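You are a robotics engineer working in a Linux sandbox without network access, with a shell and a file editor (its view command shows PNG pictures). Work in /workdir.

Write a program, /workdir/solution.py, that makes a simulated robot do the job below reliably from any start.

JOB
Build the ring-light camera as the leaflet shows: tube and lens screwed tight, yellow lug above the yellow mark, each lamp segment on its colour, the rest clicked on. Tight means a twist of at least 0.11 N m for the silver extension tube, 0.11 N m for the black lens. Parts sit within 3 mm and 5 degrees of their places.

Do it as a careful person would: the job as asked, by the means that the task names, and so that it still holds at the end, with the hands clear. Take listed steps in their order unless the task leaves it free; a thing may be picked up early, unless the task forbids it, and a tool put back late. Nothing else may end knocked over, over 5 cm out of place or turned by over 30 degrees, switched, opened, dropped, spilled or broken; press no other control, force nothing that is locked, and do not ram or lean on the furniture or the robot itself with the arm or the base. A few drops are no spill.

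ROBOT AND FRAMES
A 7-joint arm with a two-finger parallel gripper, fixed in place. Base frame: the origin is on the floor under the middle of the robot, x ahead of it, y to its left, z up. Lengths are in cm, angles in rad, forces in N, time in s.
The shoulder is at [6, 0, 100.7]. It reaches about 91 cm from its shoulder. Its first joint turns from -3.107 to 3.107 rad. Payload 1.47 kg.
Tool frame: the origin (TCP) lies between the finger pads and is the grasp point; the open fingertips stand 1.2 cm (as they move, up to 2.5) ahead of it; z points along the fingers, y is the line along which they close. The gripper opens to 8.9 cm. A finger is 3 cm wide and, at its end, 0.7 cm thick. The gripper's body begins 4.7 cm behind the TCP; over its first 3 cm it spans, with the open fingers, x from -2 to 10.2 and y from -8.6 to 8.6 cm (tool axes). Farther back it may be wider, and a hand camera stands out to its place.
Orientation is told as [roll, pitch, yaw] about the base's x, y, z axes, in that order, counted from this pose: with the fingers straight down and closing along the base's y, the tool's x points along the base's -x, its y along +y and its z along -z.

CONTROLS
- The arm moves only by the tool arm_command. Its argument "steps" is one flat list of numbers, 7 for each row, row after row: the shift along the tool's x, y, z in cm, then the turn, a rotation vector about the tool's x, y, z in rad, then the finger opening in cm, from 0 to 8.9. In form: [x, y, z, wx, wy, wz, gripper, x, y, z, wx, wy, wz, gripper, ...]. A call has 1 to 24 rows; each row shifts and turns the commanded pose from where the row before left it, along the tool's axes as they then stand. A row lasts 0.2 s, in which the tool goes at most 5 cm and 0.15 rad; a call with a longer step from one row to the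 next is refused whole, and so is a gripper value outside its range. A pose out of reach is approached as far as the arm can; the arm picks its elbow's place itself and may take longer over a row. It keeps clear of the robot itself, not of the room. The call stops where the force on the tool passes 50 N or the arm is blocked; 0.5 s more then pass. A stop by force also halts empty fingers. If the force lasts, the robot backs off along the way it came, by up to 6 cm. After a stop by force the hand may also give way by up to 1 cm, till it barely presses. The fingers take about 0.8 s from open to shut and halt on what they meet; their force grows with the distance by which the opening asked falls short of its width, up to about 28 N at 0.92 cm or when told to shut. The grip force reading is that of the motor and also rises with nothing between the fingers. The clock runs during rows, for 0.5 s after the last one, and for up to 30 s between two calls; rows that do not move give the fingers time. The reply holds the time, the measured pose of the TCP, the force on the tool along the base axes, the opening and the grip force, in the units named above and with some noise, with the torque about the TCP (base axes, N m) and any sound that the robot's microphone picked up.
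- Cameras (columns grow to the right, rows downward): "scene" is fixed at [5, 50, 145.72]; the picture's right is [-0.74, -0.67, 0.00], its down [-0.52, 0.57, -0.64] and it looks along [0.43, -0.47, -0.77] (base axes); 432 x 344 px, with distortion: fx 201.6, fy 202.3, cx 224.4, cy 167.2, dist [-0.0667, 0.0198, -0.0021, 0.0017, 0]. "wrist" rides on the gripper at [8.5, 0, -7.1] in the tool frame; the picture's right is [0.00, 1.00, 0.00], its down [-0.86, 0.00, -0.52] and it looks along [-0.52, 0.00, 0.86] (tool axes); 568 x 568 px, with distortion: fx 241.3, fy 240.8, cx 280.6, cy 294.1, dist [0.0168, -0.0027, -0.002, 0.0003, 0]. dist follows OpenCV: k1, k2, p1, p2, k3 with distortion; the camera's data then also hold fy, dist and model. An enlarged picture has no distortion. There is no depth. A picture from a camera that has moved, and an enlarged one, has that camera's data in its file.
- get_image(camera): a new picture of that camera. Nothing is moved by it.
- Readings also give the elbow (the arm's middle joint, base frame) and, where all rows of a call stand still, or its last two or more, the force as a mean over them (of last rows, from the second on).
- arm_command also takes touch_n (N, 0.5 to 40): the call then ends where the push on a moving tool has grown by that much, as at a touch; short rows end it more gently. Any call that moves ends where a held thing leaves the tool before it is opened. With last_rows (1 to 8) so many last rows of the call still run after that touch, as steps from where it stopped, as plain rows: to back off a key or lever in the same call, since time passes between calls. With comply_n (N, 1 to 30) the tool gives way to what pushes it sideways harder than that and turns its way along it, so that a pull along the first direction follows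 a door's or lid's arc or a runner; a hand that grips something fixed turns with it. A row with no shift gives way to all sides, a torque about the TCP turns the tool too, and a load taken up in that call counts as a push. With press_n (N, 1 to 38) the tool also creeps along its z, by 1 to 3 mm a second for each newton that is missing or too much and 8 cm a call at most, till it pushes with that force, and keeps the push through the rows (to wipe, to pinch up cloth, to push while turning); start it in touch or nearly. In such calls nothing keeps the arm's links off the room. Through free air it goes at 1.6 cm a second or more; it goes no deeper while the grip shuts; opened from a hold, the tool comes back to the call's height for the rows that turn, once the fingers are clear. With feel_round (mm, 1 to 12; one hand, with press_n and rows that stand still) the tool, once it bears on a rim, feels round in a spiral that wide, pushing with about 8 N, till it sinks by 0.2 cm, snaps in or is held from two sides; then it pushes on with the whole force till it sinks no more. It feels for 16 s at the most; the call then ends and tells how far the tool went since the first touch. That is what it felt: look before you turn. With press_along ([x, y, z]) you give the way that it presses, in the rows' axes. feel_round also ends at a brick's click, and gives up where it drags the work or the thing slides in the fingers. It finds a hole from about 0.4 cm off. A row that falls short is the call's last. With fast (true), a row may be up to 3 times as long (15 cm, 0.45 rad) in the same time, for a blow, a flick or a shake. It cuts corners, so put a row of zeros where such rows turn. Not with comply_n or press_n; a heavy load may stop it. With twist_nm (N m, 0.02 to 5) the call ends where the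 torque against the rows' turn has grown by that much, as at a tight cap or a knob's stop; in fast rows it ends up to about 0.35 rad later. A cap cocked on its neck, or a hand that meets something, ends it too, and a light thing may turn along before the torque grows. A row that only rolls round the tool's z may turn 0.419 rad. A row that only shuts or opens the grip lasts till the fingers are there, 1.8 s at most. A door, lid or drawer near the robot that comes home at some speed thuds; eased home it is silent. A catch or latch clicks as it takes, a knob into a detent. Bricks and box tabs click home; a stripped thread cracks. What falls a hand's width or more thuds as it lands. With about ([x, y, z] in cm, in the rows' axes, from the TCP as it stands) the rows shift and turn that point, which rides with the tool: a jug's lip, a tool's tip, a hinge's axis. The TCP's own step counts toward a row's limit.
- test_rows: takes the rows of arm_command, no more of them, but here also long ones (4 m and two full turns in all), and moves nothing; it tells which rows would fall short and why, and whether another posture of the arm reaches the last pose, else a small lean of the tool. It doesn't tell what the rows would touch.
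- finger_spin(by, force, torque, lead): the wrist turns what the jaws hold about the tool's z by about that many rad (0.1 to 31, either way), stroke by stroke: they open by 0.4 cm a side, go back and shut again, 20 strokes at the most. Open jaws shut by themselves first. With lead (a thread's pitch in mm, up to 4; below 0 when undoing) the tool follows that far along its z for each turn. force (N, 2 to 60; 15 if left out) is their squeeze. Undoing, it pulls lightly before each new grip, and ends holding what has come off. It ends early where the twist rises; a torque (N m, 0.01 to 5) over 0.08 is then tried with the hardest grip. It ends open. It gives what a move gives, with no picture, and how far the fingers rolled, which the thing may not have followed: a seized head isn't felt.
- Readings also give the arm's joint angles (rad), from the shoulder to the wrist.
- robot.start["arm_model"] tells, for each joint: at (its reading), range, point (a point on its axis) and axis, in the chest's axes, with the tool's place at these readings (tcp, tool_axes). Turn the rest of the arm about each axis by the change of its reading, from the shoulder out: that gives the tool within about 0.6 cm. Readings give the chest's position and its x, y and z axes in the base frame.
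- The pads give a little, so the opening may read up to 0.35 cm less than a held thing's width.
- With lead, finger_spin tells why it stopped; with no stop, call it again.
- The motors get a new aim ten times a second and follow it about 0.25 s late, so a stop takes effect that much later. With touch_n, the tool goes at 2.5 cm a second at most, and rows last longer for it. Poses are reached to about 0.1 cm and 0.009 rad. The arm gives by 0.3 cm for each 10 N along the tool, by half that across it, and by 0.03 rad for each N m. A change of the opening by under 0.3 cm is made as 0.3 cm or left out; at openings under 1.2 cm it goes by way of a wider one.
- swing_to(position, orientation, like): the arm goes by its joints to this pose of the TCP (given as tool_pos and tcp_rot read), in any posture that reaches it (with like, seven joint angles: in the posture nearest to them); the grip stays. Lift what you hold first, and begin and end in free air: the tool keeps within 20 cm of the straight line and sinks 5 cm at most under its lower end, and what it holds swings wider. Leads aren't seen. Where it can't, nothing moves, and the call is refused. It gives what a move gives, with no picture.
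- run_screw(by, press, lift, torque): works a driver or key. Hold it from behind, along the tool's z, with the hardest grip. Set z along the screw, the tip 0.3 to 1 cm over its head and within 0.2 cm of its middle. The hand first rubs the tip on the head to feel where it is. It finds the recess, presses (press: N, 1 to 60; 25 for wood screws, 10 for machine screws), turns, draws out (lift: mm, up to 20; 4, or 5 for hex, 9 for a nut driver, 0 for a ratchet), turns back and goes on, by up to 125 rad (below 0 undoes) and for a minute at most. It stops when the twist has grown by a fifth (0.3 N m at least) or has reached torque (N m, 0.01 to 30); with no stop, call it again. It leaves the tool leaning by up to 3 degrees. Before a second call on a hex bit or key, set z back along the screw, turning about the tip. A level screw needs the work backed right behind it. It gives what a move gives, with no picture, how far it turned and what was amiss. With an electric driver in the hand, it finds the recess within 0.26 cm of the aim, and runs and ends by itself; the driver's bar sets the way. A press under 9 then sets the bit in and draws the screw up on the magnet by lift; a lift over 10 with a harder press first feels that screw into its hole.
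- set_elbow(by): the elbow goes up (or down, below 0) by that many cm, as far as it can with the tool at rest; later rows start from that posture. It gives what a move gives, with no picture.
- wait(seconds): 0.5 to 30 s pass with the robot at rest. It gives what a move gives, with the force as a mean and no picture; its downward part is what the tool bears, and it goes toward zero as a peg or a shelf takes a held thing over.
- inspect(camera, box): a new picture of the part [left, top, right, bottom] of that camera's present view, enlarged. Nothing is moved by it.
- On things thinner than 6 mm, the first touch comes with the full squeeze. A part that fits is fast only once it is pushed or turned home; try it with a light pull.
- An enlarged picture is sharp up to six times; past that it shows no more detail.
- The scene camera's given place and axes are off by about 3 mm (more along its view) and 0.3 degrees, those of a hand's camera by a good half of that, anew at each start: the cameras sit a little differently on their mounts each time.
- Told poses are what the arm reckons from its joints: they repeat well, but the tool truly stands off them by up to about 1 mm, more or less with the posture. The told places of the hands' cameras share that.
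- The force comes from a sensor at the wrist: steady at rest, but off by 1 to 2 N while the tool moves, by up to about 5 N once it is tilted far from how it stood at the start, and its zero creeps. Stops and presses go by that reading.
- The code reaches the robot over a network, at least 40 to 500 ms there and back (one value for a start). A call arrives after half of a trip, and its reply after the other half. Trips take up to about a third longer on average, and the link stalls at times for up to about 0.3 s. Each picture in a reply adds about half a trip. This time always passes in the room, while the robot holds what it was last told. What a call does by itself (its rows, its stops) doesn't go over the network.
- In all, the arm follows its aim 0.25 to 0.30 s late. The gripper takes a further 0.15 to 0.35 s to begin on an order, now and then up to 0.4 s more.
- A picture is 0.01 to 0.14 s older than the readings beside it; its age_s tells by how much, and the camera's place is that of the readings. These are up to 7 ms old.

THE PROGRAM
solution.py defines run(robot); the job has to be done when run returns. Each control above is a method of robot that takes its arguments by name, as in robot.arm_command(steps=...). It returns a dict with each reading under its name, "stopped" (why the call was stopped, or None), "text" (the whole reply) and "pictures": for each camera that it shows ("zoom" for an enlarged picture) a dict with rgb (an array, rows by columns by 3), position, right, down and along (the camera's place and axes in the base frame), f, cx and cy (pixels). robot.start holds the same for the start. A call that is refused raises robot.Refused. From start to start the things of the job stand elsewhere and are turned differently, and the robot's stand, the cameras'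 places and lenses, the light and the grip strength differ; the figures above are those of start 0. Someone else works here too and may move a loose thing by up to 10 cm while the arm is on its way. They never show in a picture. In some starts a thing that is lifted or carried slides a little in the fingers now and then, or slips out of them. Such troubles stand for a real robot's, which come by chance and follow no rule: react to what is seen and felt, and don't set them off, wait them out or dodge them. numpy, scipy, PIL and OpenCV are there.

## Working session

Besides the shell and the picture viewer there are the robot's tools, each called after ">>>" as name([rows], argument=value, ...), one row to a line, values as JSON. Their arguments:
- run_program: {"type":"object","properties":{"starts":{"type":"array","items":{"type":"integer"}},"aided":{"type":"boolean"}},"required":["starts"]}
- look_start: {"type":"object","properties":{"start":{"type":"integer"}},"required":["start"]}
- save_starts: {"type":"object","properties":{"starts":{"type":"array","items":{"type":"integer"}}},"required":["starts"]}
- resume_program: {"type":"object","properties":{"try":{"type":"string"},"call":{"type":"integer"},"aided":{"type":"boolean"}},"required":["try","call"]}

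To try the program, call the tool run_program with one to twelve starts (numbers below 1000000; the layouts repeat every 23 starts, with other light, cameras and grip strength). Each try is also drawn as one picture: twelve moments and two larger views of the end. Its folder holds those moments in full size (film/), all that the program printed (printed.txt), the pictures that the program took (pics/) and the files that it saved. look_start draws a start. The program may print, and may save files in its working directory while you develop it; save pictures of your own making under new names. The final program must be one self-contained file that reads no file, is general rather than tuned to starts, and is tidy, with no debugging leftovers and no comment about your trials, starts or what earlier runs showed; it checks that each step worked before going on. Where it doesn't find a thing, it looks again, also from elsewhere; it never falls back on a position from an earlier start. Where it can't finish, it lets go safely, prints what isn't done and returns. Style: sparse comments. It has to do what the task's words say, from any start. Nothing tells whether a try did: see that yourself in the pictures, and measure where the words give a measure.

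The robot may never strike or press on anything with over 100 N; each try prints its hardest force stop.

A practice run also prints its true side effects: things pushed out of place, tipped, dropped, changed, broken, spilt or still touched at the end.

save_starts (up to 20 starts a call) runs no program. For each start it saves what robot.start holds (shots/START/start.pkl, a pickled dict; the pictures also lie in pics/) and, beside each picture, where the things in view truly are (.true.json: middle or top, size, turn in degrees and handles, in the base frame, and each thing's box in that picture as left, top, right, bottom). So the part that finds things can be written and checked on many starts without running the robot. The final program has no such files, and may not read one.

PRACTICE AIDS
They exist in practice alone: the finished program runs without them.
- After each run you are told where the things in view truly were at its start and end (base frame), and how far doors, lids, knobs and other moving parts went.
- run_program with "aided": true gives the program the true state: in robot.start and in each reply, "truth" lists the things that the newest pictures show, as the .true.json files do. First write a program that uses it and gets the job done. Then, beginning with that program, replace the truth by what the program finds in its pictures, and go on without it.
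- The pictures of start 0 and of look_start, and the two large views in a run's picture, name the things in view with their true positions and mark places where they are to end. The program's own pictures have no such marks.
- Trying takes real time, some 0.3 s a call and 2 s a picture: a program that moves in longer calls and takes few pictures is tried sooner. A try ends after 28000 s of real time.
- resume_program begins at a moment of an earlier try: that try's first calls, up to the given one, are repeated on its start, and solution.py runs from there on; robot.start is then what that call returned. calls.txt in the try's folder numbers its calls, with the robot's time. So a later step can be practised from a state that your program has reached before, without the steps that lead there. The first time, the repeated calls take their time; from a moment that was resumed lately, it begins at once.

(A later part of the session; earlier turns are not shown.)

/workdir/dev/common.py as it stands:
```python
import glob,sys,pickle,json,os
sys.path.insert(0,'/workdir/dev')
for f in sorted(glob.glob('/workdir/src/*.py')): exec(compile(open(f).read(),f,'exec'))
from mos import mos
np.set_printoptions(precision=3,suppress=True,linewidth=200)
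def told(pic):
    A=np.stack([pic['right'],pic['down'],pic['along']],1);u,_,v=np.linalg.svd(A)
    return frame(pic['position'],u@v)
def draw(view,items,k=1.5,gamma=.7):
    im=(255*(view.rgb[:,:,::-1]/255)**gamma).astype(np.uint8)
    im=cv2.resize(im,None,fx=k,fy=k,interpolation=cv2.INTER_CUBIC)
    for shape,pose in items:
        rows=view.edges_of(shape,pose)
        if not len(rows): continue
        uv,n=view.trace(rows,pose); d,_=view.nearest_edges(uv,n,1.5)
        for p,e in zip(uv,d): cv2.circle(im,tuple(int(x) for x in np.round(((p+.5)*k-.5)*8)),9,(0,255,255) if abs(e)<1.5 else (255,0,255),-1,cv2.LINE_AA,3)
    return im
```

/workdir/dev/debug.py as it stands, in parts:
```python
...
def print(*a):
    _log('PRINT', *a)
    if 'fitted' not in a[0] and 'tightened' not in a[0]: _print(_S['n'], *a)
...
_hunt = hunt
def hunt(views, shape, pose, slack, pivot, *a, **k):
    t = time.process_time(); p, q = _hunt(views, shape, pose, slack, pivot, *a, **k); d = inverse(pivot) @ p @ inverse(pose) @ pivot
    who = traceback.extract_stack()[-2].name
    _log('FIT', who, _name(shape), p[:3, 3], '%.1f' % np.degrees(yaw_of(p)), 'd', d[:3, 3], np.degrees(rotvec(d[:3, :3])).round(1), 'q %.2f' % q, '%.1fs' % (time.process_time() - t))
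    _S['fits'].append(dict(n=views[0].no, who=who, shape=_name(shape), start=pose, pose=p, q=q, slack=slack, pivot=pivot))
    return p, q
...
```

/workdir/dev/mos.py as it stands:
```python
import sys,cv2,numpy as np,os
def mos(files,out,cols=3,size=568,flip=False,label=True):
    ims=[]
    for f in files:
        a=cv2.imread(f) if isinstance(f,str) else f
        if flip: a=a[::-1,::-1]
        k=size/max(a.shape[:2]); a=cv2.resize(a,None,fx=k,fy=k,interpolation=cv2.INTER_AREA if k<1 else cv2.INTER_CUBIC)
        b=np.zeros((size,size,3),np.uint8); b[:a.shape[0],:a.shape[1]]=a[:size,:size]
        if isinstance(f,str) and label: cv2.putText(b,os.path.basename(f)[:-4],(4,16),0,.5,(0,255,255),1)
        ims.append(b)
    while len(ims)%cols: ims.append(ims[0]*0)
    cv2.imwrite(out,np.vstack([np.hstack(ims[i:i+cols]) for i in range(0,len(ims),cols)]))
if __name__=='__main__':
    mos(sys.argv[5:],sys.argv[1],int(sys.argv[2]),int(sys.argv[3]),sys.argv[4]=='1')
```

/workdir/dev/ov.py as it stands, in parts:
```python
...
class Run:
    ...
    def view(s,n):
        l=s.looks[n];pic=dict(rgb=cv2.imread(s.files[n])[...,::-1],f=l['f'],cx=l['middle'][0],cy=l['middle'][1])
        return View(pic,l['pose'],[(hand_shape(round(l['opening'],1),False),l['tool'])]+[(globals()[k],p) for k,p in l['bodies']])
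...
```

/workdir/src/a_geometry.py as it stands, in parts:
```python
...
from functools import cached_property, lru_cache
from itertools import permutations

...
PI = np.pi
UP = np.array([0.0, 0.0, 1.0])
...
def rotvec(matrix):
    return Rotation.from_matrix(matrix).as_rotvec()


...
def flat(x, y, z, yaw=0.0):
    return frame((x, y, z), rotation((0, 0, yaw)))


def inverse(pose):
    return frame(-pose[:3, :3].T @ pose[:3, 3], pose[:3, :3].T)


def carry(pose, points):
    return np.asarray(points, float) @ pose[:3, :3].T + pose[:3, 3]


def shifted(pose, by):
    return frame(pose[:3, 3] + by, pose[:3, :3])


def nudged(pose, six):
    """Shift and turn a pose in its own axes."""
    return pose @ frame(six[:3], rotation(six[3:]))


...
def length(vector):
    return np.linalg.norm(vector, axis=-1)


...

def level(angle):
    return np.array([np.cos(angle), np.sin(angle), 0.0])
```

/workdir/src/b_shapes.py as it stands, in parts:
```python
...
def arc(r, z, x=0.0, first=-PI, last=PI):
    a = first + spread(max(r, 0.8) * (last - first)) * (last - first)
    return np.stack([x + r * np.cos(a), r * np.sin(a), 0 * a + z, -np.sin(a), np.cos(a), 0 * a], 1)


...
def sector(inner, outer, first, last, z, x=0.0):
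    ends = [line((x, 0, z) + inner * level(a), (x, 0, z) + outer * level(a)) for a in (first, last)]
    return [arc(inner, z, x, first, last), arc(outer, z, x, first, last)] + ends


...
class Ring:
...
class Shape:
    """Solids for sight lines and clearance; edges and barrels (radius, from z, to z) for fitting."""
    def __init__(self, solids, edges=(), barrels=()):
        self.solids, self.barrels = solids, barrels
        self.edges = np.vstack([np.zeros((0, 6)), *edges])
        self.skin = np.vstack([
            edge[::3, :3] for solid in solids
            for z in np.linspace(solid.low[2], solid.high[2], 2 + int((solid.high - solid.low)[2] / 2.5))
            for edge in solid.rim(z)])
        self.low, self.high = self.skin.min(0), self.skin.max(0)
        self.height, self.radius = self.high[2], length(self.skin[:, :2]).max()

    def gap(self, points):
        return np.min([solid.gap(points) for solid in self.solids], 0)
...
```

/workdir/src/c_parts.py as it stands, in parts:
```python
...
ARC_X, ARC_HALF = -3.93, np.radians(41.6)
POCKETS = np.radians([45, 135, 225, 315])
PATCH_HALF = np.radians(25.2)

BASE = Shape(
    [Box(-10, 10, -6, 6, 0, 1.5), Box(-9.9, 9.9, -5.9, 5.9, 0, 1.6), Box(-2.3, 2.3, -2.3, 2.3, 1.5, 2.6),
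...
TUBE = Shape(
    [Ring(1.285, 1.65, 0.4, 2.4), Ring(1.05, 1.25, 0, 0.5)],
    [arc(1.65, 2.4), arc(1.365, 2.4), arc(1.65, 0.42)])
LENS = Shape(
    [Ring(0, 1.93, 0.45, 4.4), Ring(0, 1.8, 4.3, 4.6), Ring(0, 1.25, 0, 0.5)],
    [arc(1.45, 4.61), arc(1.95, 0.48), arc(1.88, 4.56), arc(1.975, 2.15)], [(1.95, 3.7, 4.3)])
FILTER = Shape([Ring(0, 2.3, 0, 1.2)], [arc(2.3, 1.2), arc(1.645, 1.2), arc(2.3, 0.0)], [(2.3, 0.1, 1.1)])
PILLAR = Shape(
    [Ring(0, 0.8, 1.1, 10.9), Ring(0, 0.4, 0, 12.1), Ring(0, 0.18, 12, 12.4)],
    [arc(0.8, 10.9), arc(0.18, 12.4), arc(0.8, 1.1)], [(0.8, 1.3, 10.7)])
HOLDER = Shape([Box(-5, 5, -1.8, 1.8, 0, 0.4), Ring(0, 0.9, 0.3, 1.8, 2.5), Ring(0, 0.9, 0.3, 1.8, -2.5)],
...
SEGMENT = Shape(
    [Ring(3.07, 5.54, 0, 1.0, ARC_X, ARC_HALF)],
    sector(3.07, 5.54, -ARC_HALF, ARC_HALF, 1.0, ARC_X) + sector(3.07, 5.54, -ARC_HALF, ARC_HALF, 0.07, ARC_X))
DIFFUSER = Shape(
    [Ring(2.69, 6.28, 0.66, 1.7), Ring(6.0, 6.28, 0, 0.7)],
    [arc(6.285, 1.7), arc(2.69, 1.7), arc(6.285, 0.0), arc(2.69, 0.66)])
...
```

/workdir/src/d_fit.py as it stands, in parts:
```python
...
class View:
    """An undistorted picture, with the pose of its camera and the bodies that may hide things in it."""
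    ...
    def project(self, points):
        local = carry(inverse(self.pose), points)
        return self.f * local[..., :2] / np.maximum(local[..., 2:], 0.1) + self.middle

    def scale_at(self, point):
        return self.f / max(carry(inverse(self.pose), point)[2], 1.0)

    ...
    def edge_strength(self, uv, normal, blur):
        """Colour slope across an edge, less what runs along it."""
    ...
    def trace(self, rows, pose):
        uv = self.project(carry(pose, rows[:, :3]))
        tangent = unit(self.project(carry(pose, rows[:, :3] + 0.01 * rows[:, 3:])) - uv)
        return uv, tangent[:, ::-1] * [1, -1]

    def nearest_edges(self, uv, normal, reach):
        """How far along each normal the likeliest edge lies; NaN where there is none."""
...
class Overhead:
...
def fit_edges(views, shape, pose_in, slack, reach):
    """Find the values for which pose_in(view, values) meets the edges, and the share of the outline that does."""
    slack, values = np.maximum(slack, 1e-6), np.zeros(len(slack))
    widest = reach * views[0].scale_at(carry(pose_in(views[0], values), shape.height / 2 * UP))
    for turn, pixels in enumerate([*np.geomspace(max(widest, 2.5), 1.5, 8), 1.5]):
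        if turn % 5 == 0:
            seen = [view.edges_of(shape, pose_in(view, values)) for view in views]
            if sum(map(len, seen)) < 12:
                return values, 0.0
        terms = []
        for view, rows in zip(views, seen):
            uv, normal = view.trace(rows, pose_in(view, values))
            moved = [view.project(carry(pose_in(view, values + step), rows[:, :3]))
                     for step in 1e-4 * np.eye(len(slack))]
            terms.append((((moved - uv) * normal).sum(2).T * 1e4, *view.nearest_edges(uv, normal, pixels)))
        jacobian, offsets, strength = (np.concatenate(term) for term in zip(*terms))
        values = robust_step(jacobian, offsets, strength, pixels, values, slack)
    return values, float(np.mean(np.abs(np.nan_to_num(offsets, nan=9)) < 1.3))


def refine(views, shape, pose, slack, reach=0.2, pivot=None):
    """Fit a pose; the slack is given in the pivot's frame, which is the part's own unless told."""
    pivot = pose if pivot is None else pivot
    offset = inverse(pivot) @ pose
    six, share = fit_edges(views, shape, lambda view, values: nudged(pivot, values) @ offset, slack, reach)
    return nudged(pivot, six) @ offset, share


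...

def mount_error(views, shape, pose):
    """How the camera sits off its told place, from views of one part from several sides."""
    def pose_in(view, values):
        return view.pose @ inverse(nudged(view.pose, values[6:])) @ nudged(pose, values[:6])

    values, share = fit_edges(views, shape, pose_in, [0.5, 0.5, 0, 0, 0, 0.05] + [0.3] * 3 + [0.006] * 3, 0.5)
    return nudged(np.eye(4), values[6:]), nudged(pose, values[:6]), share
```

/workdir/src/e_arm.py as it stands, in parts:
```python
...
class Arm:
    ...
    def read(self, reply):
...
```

View /tmp/a.png

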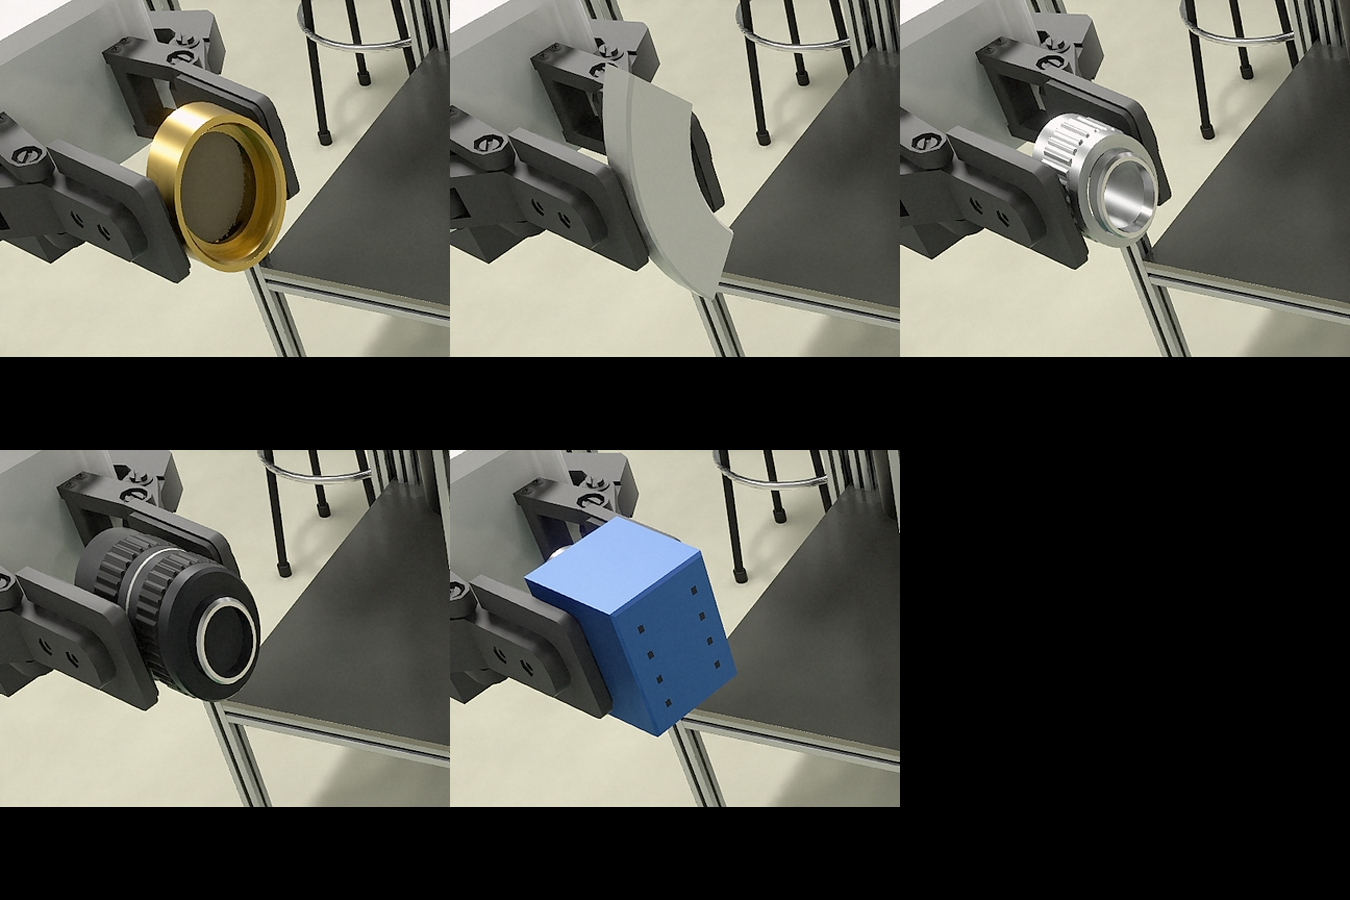

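```bash
cd /workdir/dev && cat > t1.py <<'E'
from common import *
U=pickle.load(open('../runs/039_start46/under.pkl','rb'))
F=Shape([Ring(2.0,2.3,0,1.2),Ring(1.645,2.3,.6,1.2),Ring(0,2.3,1.1,1.2)],[arc(2.3,1.2),arc(1.645,1.2),arc(2.3,0),arc(2.0,0),arc(1.645,.6),arc(1.645,1.1)],[(2.3,.1,1.1)])
T=Shape(TUBE.solids+[Ring(1.05,1.65,.4,1.9)],[arc(1.65,2.4),arc(1.365,2.4),arc(1.65,.4),arc(1.25,0),arc(1.05,0)],[(1.65,.5,2.3)])
L=Shape(LENS.solids,[arc(1.45, 4.61), arc(1.95, 0.48), arc(1.88, 4.56), arc(1.975, 2.15),arc(1.25,0),arc(1.05,0)], [(1.95, .6, 4.3)])
ims=[]
for (n,p,pose),S,c in zip(U,(F,None,T,L,None),((220,187),0,(1095-900,178),(170,612-450),0)):
    if not S:continue
    v=View(p,told(p));k=p['rgb'].shape[1]/450
    mid=carry(pose,S.height/2*UP);d=(np.array(c)*k-v.project(mid))/v.scale_at(mid)
    pose=shifted(pose,v.pose[:3,:2]@d)
    pose,q=hunt([v],S,pose,[.2,.2,.2,.02,.02,0],pose);print(n,q,v.scale_at(mid))
    for z in dict(filter=(0,.6,1.1,1.2),lens=(0,.4,.6)).get(n,(0,.4)):
        rs=np.arange(.9,2.45,.02);st=[]
        for r in rs:
            uv,nn=v.trace(arc(r,z),pose);e=v.edge_strength(uv,nn,1);st.append((e/(e+5)).mean())
        st=np.array(st);print('  z',z,[(round(rs[i],2),round(st[i],2)) for i in range(1,len(rs)-1) if st[i]>max(st[i-1],st[i+1],.18)])
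    im=draw(v,[(S,pose)],3);u=(v.project(carry(pose,S.height/2*UP))*3).astype(int);ims.append(im[max(u[1]-300,0):u[1]+300,max(u[0]-300,0):u[0]+300])
mos(ims,'/tmp/a.png',3,450)
E
python t1.py | sed 's/np.float[0-9]*//g'
```

```text
filter 0.6611842105263158 29.08563584986726
  z 0 [((1.04), (0.24)), ((1.08), (0.25)), ((1.88), (0.32)), ((2.0), (0.55)), ((2.1), (0.7)), ((2.3), (0.76))]
  z 0.6 [((1.62), (0.72)), ((1.66), (0.72)), ((1.78), (0.32)), ((1.84), (0.29)), ((1.94), (0.33)), ((2.34), (0.31)), ((2.38), (0.31))]
  z 1.1 [((1.08), (0.21)), ((1.28), (0.26)), ((1.58), (0.29)), ((1.64), (0.3)), ((1.92), (0.26)), ((2.06), (0.26)), ((2.36), (0.37))]
  z 1.2 [((1.0), (0.2)), ((1.18), (0.2)), ((1.72), (0.29)), ((2.02), (0.21)), ((2.28), (0.42))]
extension tube 0.7129186602870813 29.12483779349957
  z 0 [((1.04), (0.69)), ((1.1), (0.72)), ((1.26), (0.64)), ((1.44), (0.2)), ((1.54), (0.22)), ((1.7), (0.32)), ((1.8), (0.23)), ((1.86), (0.26)), ((1.92), (0.28))]
  z 0.4 [((0.98), (0.43)), ((1.24), (0.4)), ((1.32), (0.49)), ((1.48), (0.29)), ((1.64), (0.75)), ((1.98), (0.19)), ((2.02), (0.21)), ((2.06), (0.23)), ((2.12), (0.2))]
lens 0.7062937062937062 29.126727320306554
  z 0 [((1.02), (0.8)), ((1.08), (0.84)), ((1.26), (0.91)), ((1.5), (0.29)), ((1.54), (0.28))]
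  z 0.4 [((1.26), (0.31)), ((1.5), (0.3)), ((1.54), (0.29)), ((1.58), (0.27)), ((1.86), (0.52)), ((1.96), (0.5))]
  z 0.6 [((1.9), (0.5)), ((1.98), (0.45)), ((2.04), (0.45))]
```

View /tmp/a.png

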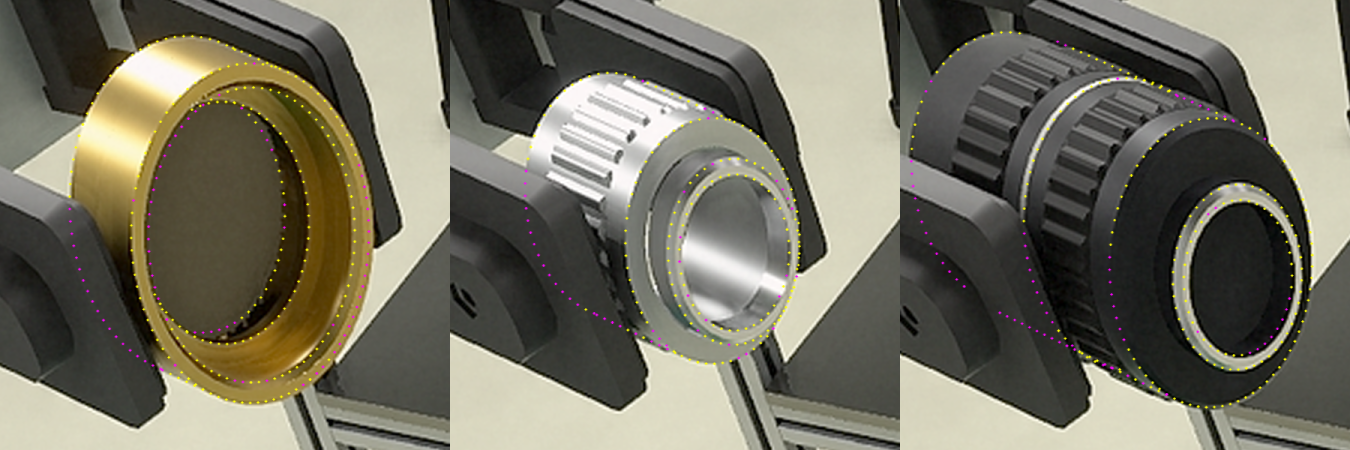

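```bash
cd /workdir && cp -r src old/src3 && python - <<'E'
import re
def sub(f,a,b,n=1):
    s=open(f).read();assert s.count(a)>=1,(f,a);assert n==0 or s.count(a)==n,(f,a,s.count(a));open(f,'w').write(s.replace(a,b))
def cut(f,a,b,new):
    s=open(f).read();i=s.index(a);j=s.index(b,i) if b else len(s);open(f,'w').write(s[:i]+new+s[j:])
open('dev/ed.py','w').write('''def sub(f,a,b,n=1):
    f='/workdir/src/'+[x for x in __import__('os').listdir('/workdir/src') if x.startswith(f)][0] if len(f)==1 else f
    s=open(f).read();assert s.count(a)>=1,(f,a);assert n==0 or s.count(a)==n,(f,a,s.count(a));open(f,'w').write(s.replace(a,b))
def cut(f,a,b,new):
    f='/workdir/src/'+[x for x in __import__('os').listdir('/workdir/src') if x.startswith(f)][0] if len(f)==1 else f
    s=open(f).read();i=s.index(a);j=s.index(b,i) if b else len(s);open(f,'w').write(s[:i]+new+s[j:])
''')
E
cd dev && python - <<'E'
from ed import *
sub('a',"from itertools import permutations","from itertools import permutations, product")
sub('a',"def level(angle):\n    return np.array([np.cos(angle), np.sin(angle), 0.0])\n","""def level(angle):
    return np.array([np.cos(angle), np.sin(angle), 0.0])


def circle(count):
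    return np.linspace(0, 2 * PI, count, endpoint=False)
""")
sub('b',"        self.height, self.radius = self.high[2], length(self.skin[:, :2]).max()\n","""        self.height, self.radius = self.high[2], length(self.skin[:, :2]).max()
        self.middle = self.height / 2 * UP
""")
sub('c',"""    [Ring(1.285, 1.65, 0.4, 2.4), Ring(1.05, 1.25, 0, 0.5)],
    [arc(1.65, 2.4), arc(1.365, 2.4), arc(1.65, 0.42)])""","""    [Ring(1.285, 1.65, 0.4, 2.4), Ring(1.05, 1.26, 0, 0.5), Ring(1.1, 1.4, 0.4, 0.6)],
    [arc(1.65, 2.4), arc(1.365, 2.4), arc(1.65, 0.42), arc(1.26, 0.0), arc(1.09, 0.0)])""")
sub('c',"""    [arc(1.45, 4.61), arc(1.95, 0.48), arc(1.88, 4.56), arc(1.975, 2.15)], [(1.95, 3.7, 4.3)])""",
"""    [arc(1.45, 4.61), arc(1.95, 0.48), arc(1.88, 4.56), arc(1.975, 2.15), arc(1.26, 0.0), arc(1.07, 0.0)],
    [(1.95, 3.7, 4.3)])""")
cut('c',"FILTER = Shape","PILLAR =","""FILTER = Shape(
    [Ring(2.1, 2.3, 0, 1.2), Ring(1.645, 2.3, 0.6, 1.2), Ring(0, 2.3, 0.9, 1.2)],
    [arc(2.3, 1.2), arc(1.645, 1.2), arc(2.3, 0.0), arc(2.1, 0.0), arc(1.645, 0.6)], [(2.3, 0.1, 1.1)])
""")
sub('c',"arc(0.18, 12.4), arc(0.8, 1.1)]","arc(0.18, 12.4), arc(0.8, 1.1), arc(0.36, 0.0)]")
sub('c',"""    sector(3.07, 5.54, -ARC_HALF, ARC_HALF, 1.0, ARC_X) + sector(3.07, 5.54, -ARC_HALF, ARC_HALF, 0.07, ARC_X))""",
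"""    sector(3.07, 5.54, -ARC_HALF, ARC_HALF, 1.0, ARC_X) + sector(3.07, 5.54, -ARC_HALF, ARC_HALF, 0.07, ARC_X)
    + [arc(0.19, 1.05, ARC_X)[::5] + np.r_[r * level(a), 0, 0, 0]
       for r, count in LED_ROWS for a in np.linspace(-LED_HALF, LED_HALF, count)])""")
sub('c',"PATCH_HALF = np.radians(25.2)\n","PATCH_HALF = np.radians(25.2)\nLED_ROWS, LED_HALF = [(3.53, 5), (4.28, 6), (5.03, 7)], np.radians(33.2)\n")
E
cat > t2.py <<'E'
from ov import *
import collections
old={}
for f in sorted(glob.glob('/workdir/old/src3/[abc]*.py')): exec(open(f).read(),old)
res=collections.defaultdict(list)
for s in (60,63,64,65,67,69,71):
    R=Run(f'034_{s}')
    for n,f in R.fits.items():
        if f['shape'] in sys.argv[1:] and f['q']>.55:
            v=R.view(n);S=globals()[f['shape']]
            p,q=refine([v],S,f['start'],f['slack'],.25,f['pivot'])
            p0,q0=refine([v],old[f['shape']],f['start'],f['slack'],.25,f['pivot'])
            d=inverse(p0)@p
            if q0>.55:res[f['shape'],f['who']].append([q0,q,*d[:3,3],*np.degrees(rotvec(d[:3,:3]))])
for k,v in res.items():
    v=np.array(v);print(k,len(v),'mean',v.mean(0).round(2),'sd',v.std(0).round(2)[2:],'minq',v[:,:2].min(0).round(2))
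E
python t2.py TUBE LENS FILTER PILLAR SEGMENT
```

```text
('TUBE', 'measure') 8 mean [ 0.94  0.91  0.    0.    0.    0.   -0.   -0.  ] sd [0. 0. 0. 0. 0. 0.] minq [0.86 0.86]
('TUBE', 'measure_hold') 8 mean [ 0.91  0.88  0.    0.    0.    0.   -0.01 -0.  ] sd [0.   0.   0.   0.   0.01 0.  ] minq [0.87 0.81]
('TUBE', 'sight') 5 mean [0.78 0.78 0.   0.   0.   0.   0.   0.  ] sd [0. 0. 0. 0. 0. 0.] minq [0.74 0.74]
('LENS', 'measure') 8 mean [0.69 0.69 0.   0.   0.   0.   0.   0.  ] sd [0. 0. 0. 0. 0. 0.] minq [0.57 0.57]
('LENS', 'measure_hold') 8 mean [0.72 0.72 0.   0.   0.   0.   0.   0.  ] sd [0. 0. 0. 0. 0. 0.] minq [0.64 0.64]
('LENS', 'sight') 7 mean [0.73 0.73 0.   0.   0.   0.   0.   0.  ] sd [0. 0. 0. 0. 0. 0.] minq [0.68 0.68]
('FILTER', 'measure') 8 mean [0.95 0.95 0.   0.   0.   0.   0.   0.  ] sd [0. 0. 0. 0. 0. 0.] minq [0.93 0.93]
('FILTER', 'measure_hold') 8 mean [0.94 0.94 0.   0.   0.   0.   0.   0.  ] sd [0. 0. 0. 0. 0. 0.] minq [0.93 0.93]
('FILTER', 'sight') 7 mean [0.96 0.96 0.   0.   0.   0.   0.   0.  ] sd [0. 0. 0. 0. 0. 0.] minq [0.93 0.93]
('PILLAR', 'measure') 14 mean [ 0.83  0.83  0.    0.    0.    0.   -0.   -0.  ] sd [0. 0. 0. 0. 0. 0.] minq [0.77 0.77]
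('PILLAR', 'measure_hold') 14 mean [ 0.78  0.78  0.    0.    0.   -0.    0.    0.  ] sd [0. 0. 0. 0. 0. 0.] minq [0.67 0.67]
('PILLAR', 'sight') 14 mean [0.91 0.91 0.   0.   0.   0.   0.   0.  ] sd [0. 0. 0. 0. 0. 0.] minq [0.85 0.85]
('SEGMENT', 'measure') 33 mean [ 0.91  0.74 -0.   -0.    0.    0.   -0.   -0.01] sd [0.   0.01 0.01 0.   0.   0.05] minq [0.86 0.56]
('SEGMENT', 'measure_hold') 36 mean [ 0.79  0.59  0.   -0.   -0.01 -0.06 -0.03 -0.08] sd [0.   0.02 0.03 0.6  0.15 0.24] minq [0.57 0.34]
('SEGMENT', 'sight') 28 mean [ 0.85  0.71 -0.    0.   -0.01  0.03  0.02 -0.01] sd [0.   0.   0.   0.12 0.09 0.05] minq [0.77 0.58]
```

```bash
cd /workdir/dev && python - <<'E'
from ov import *
R=Run('034_60');ims=[]
fs=[(n,f) for n,f in R.fits.items() if f['shape']=='SEGMENT']
for n,f in [fs[i] for i in (0,1,4,5,-2,-1)]:
    v=R.view(n);im=draw(v,[(SEGMENT,f['pose'])],3,1);u=(v.project(carry(f['pose'],(0,-2,1)))*3).astype(int);ims.append(im[max(u[1]-280,0):u[1]+280,max(u[0]-280,0):u[0]+280])
mos(ims,'/tmp/a.png',3,400)
E
```

```text
(no output)
```

View /tmp/a.png

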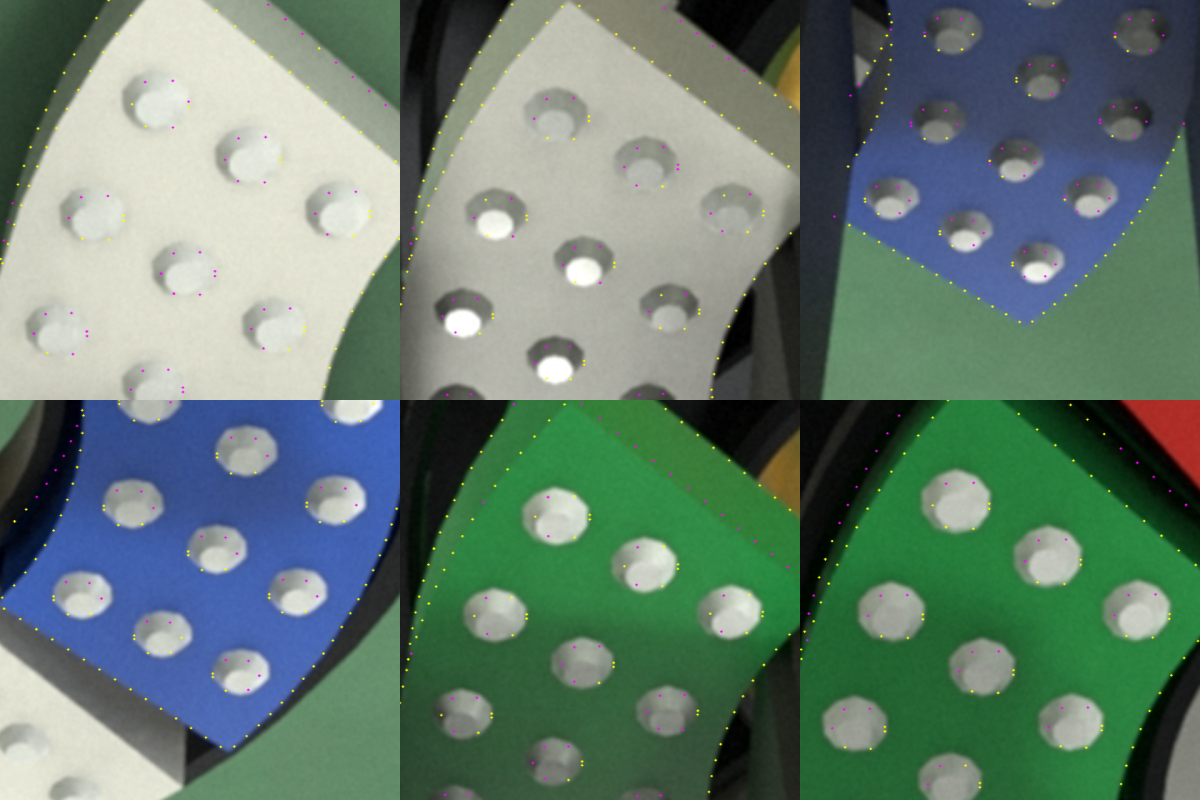

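```bash
cd /workdir/dev && python - <<'E'
from ed import *
sub('c',"arc(0.19, 1.05, ARC_X)[::5]","arc(0.197, 1.0, ARC_X)[3::6]")
E
python t2.py SEGMENT; python - <<'E'
from ov import *
for t in ('034_62','034_64','034_66'):
    R=Run(t)
    print(t,[(n,f['shape'][:3],round(f['q'],2)) for n,f in R.fits.items() if f['who']=='measure_hold'])
E
```

```text
('SEGMENT', 'measure') 33 mean [ 0.91  0.74 -0.   -0.    0.    0.   -0.   -0.  ] sd [0.   0.01 0.01 0.   0.   0.05] minq [0.86 0.59]
('SEGMENT', 'measure_hold') 36 mean [ 0.79  0.64  0.   -0.   -0.   -0.03  0.05  0.01] sd [0.   0.01 0.01 0.32 0.08 0.23] minq [0.57 0.35]
('SEGMENT', 'sight') 28 mean [ 0.85  0.69 -0.    0.   -0.    0.    0.02  0.01] sd [0.   0.   0.   0.05 0.11 0.03] minq [0.77 0.57]
034_62 [(49, 'CAM', 0.88), (65, 'CAM', 0.86), (108, 'TUB', 0.92), (213, 'LEN', 0.7), (309, 'FIL', 0.94), (353, 'PIL', 0.7)]
034_64 [(64, 'CAM', 0.87), (104, 'TUB', 0.91), (127, 'TUB', 0.91), (233, 'LEN', 0.77), (330, 'FIL', 0.95), (367, 'PIL', 0.86), (408, 'PIL', 0.79), (438, 'HOU', 0.89), (461, 'HOU', 0.84), (501, 'SEG', 0.87), (527, 'SEG', 0.9), (551, 'SEG', 0.81), (581, 'SEG', 0.95), (605, 'SEG', 0.83), (637, 'SEG', 0.87), (661, 'SEG', 0.64), (677, 'SEG', 0.61), (691, 'SEG', 0.61), (706, 'SEG', 0.6), (727, 'SEG', 0.57), (742, 'SEG', 0.62), (756, 'SEG', 0.82), (792, 'DIF', 0.96)]
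034_66 [(79, 'TUB', 0.95), (182, 'LEN', 0.76), (282, 'FIL', 0.93), (325, 'PIL', 0.68), (354, 'PIL', 0.87), (388, 'HOU', 0.95), (413, 'HOU', 0.8), (448, 'SEG', 0.84), (479, 'SEG', 0.81), (506, 'SEG', 0.86)]
```

```bash
cd /workdir/dev && python - <<'E'
from ov import *
from scipy.optimize import minimize
D=[]
for s in (60,63,65,69):
    R=Run(f'034_{s}')
    D+=[(R.view(n),f['pose']) for n,f in R.fits.items() if f['shape']=='SEGMENT' and f['who']=='measure']
def rows(x):return np.vstack([arc(x[0],x[1],ARC_X)[3::6]+np.r_[r*level(a),0,0,0] for r,c in zip(x[2:5],(5,6,7)) for a in np.linspace(-x[5],x[5],c)])
def off(x):return np.array([np.abs(np.nan_to_num(v.nearest_edges(*v.trace(rows(x),p),2.5)[0],nan=9)) for v,p in D])
x0=np.array([.197,1,3.53,4.28,5.03,np.radians(33.2)])
r=minimize(lambda x:np.minimum(off(x),3).mean(),x0,method='Nelder-Mead',options=dict(maxfev=250,initial_simplex=np.vstack([x0,x0+.015*np.eye(6)])))
print(r.x,np.degrees(r.x[5]),(off(x0)<1.3).mean(1).round(2),(off(r.x)<1.3).mean(1).round(2))
E
```

```text
[0.227 1.    3.56  4.311 5.062 0.576] 33.02326167666528 [0.31 0.43 0.44 0.44 0.43 0.51 0.48 0.46 0.41 0.51 0.4  0.4  0.4  0.54 0.48 0.44 0.41 0.43] [0.72 1.   1.   0.97 0.87 0.76 0.98 0.96 1.   0.74 1.   1.   1.   0.8  0.98 1.   1.   1.  ]
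```

```bash
cd /workdir/dev && python - <<'E'
from ed import *
sub('c',"arc(0.197, 1.0, ARC_X)","arc(0.227, 1.0, ARC_X)")
sub('c',"[(3.53, 5), (4.28, 6), (5.03, 7)], np.radians(33.2)","[(3.56, 5), (4.31, 6), (5.06, 7)], np.radians(33)")
cut('d',"def hunt(","def mount_error",'''def hunt(views, shape, pose, slack, pivot, tries=30, guesses=()):
    """Fit from the guesses, then from ever wider ones round the expected pose, until the outline is met."""
    best = refine(views, shape, pose, slack, 0.25, pivot)
    bar = best[1] + 0.06
    scatter = np.random.default_rng(0).normal(size=(tries, 6)) * slack * np.linspace(0.5, 2, tries)[:, None]
    for guess in [*guesses, *(nudged(pivot, six) @ inverse(pivot) @ pose for six in scatter)]:
        if bar > 0.88:
            break
        found = refine(views, shape, guess, slack, 0.3, pivot)
        if found[1] > bar:
            best, bar = found, found[1]
    return best


def slides(shape, pose):
    """Where a held part may have slid to: down, or along its own curve."""
    hub = flat(getattr(shape.solids[0], "x", 0), 0, 0)
    return ([shifted(pose, -drop * UP) for drop in np.arange(0.4, min(0.7 * shape.height, 3.7), 0.4)]
            + [pose @ hub @ flat(0, 0, 0, turn) @ inverse(hub) for turn in (-0.06, 0.06, -0.12, 0.12, -0.2, 0.2)])


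''')
sub('d',"carry(pose_in(views[0], values), shape.height / 2 * UP)","carry(pose_in(views[0], values), shape.middle)")
E
python t2.py SEGMENT; python - <<'E'
from ov import *
ims=[]
for t,n in (('034_62',353),('034_64',661),('034_64',727),('034_66',325),('034_66',506),('034_62',213)):
    R=Run(t);f=R.fits[n];v=R.view(n);S=globals()[f['shape']]
    p,q=hunt([v],S,f['start'],f['slack'],f['pivot'],30,slides(S,f['start']))
    d=inverse(f['pivot'])@p@inverse(f['start'])@f['pivot']
    print(t,n,'was %.2f now %.2f'%(f['q'],q),d[:3,3],np.degrees(rotvec(d[:3,:3])))
    ims.append(draw(v,[(S,p)],1))
mos(ims,'/tmp/a.png',3,420)
E
```

```text
034_62 353 was 0.70 now 0.68 [-1.337  0.12   0.215] [ 0.302  3.864 -0.006]
034_64 661 was 0.64 now 0.86 [ 0.474  0.054 -0.136] [-0.004  0.183 -5.156]
034_64 727 was 0.57 now 0.83 [ 0.356 -0.009 -0.041] [ 0.233  0.2   -4.938]
034_66 325 was 0.68 now 0.68 [ 0.031  0.109 -0.063] [ 0.053 -0.192 -0.   ]
034_66 506 was 0.86 now 0.85 [ 0.03  -0.083  0.016] [ 0.105  0.04  -0.326]
034_62 213 was 0.70 now 0.78 [ 0.056  0.085 -0.007] [-0.101  0.129  0.002]Traceback (most recent call last):
  File "/workdir/dev/t2.py", line 12, in <module>
    p0,q0=refine([v],old[f['shape']],f['start'],f['slack'],.25,f['pivot'])
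          ~~~~~~^^^^^^^^^^^^^^^^^^^^^^^^^^^^^^^^^^^^^^^^^^^^^^^^^^^^^^^^^^
  File "/workdir/src/d_fit.py", line 202, in refine
    six, share = fit_edges(views, shape, lambda view, values: nudged(pivot, values) @ offset, slack, reach)
                 ~~~~~~~~~^^^^^^^^^^^^^^^^^^^^^^^^^^^^^^^^^^^^^^^^^^^^^^^^^^^^^^^^^^^^^^^^^^^^^^^^^^^^^^^^^
  File "/workdir/src/d_fit.py", line 181, in fit_edges
    widest = reach * views[0].scale_at(carry(pose_in(views[0], values), shape.middle))
                                                                        ^^^^^^^^^^^^
AttributeError: 'Shape' object has no attribute 'middle'
```

View /tmp/a.png

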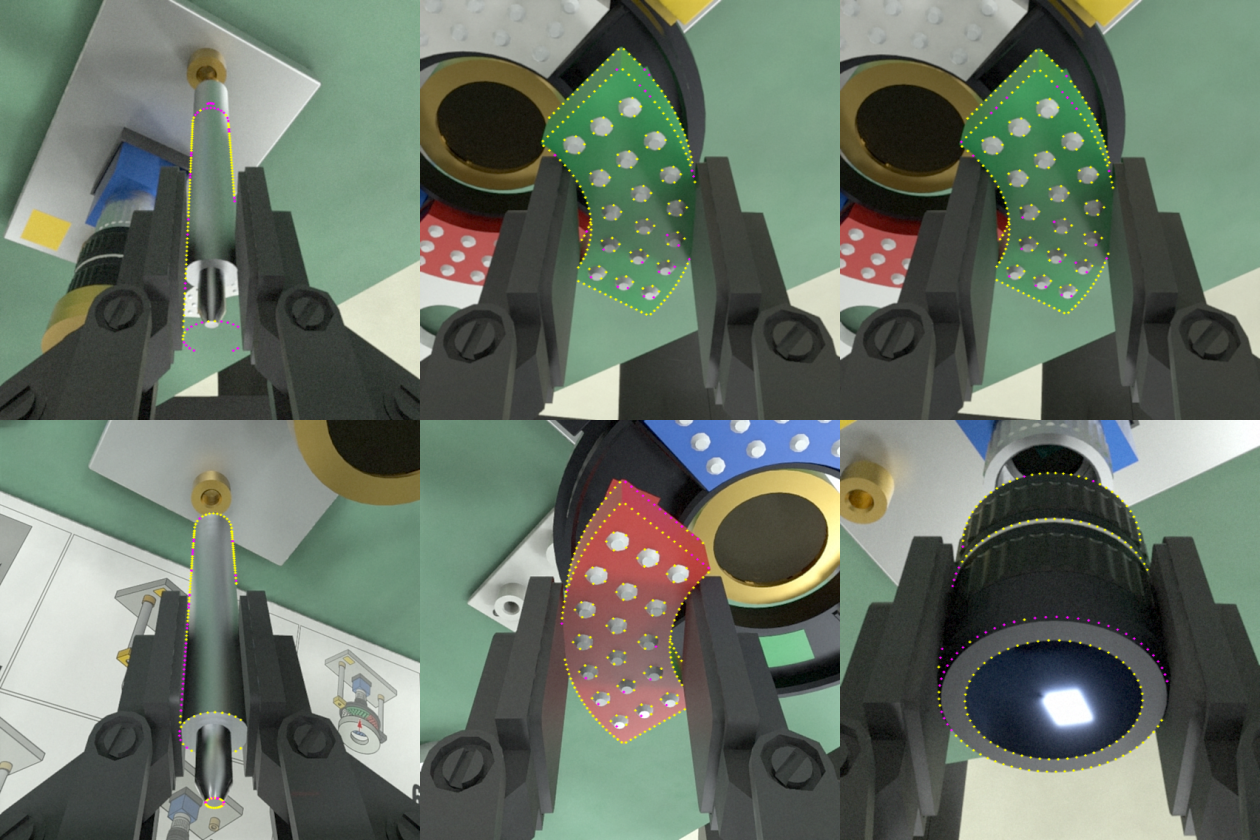

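```bash
cd /workdir/dev && cat > t3.py <<'E'
from ov import *
E0=[arc(0.8, 10.9), arc(0.18, 12.4), arc(0.8, 1.1), arc(0.36, 0.0)]
V=dict(old=PILLAR,
 b=Shape(PILLAR.solids,[arc(0.8, 10.9), arc(0.8, 1.1)]*3+[arc(0.18, 12.4), arc(0.36, 0.0)],[(0.8, 1.3, 10.7)]),
 c=Shape(PILLAR.solids,[arc(0.8, 10.9), arc(0.8, 1.1)]*3+[arc(0.18, 12.4), arc(0.4,10.91),arc(0.36, 0.0)],[(0.8, 1.3, 10.7),(.4,11,12),(.4,.2,1)]),
 )
D=[]
for s in (62,60,63,64,65,66,67,69,71):
    R=Run(f'034_{s}');D+=[(R.view(n),f) for n,f in R.fits.items() if f['shape']=='PILLAR' and f['who']=='measure_hold']
for k,S in V.items():
    out=[]
    for v,f in D:
        p,q=hunt([v],S,f['start'],f['slack'],f['pivot'],30,slides(S,f['start']))
        d=inverse(f['pivot'])@p@inverse(f['start'])@f['pivot'];foot=f['pivot'][:3,:3].T@(p-f['start'])[:3,3]
        out.append([q,*d[:3,3],*np.degrees(rotvec(d[:3,:3]))[:2],*foot[:2]])
    out=np.array(out);print(k,out[0].round(2),'\n  q',out[1:,0].round(2),'\n  mean',out[1:].mean(0).round(2),'\n  sd',out[1:].std(0).round(2))
E
python t3.py
```

```text
old [ 0.68 -1.34  0.12  0.22  0.3   3.86 -0.8   0.08] 
  q [0.67 0.78 0.86 0.74 0.86 0.79 0.72 0.8  0.68 0.87 0.81 0.8  0.81 0.75 0.76 0.89] 
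  mean [ 0.79  0.03 -0.   -0.03 -0.16 -0.26 -0.01  0.02] 
  sd [0.06 0.05 0.07 0.03 0.26 0.13 0.05 0.05]
b [ 0.71 -0.96  0.07  1.98 -0.43  5.35 -0.22  0.13] 
  q [0.7  0.76 0.81 0.73 0.86 0.78 0.8  0.8  0.74 0.84 0.8  0.81 0.82 0.75 0.78 0.83] 
  mean [ 0.79  0.05  0.   -0.04 -0.17 -0.36  0.    0.02] 
  sd [0.04 0.05 0.07 0.03 0.26 0.14 0.05 0.05]
c [ 0.64 -0.91  0.06  1.93 -0.53  5.08 -0.21  0.13] 
  q [0.71 0.76 0.79 0.76 0.77 0.78 0.74 0.81 0.77 0.86 0.83 0.83 0.84 0.77 0.79 0.83] 
  mean [ 0.79  0.04  0.   -0.04 -0.17 -0.33 -0.    0.02] 
  sd [0.04 0.05 0.07 0.03 0.25 0.13 0.05 0.05]
```

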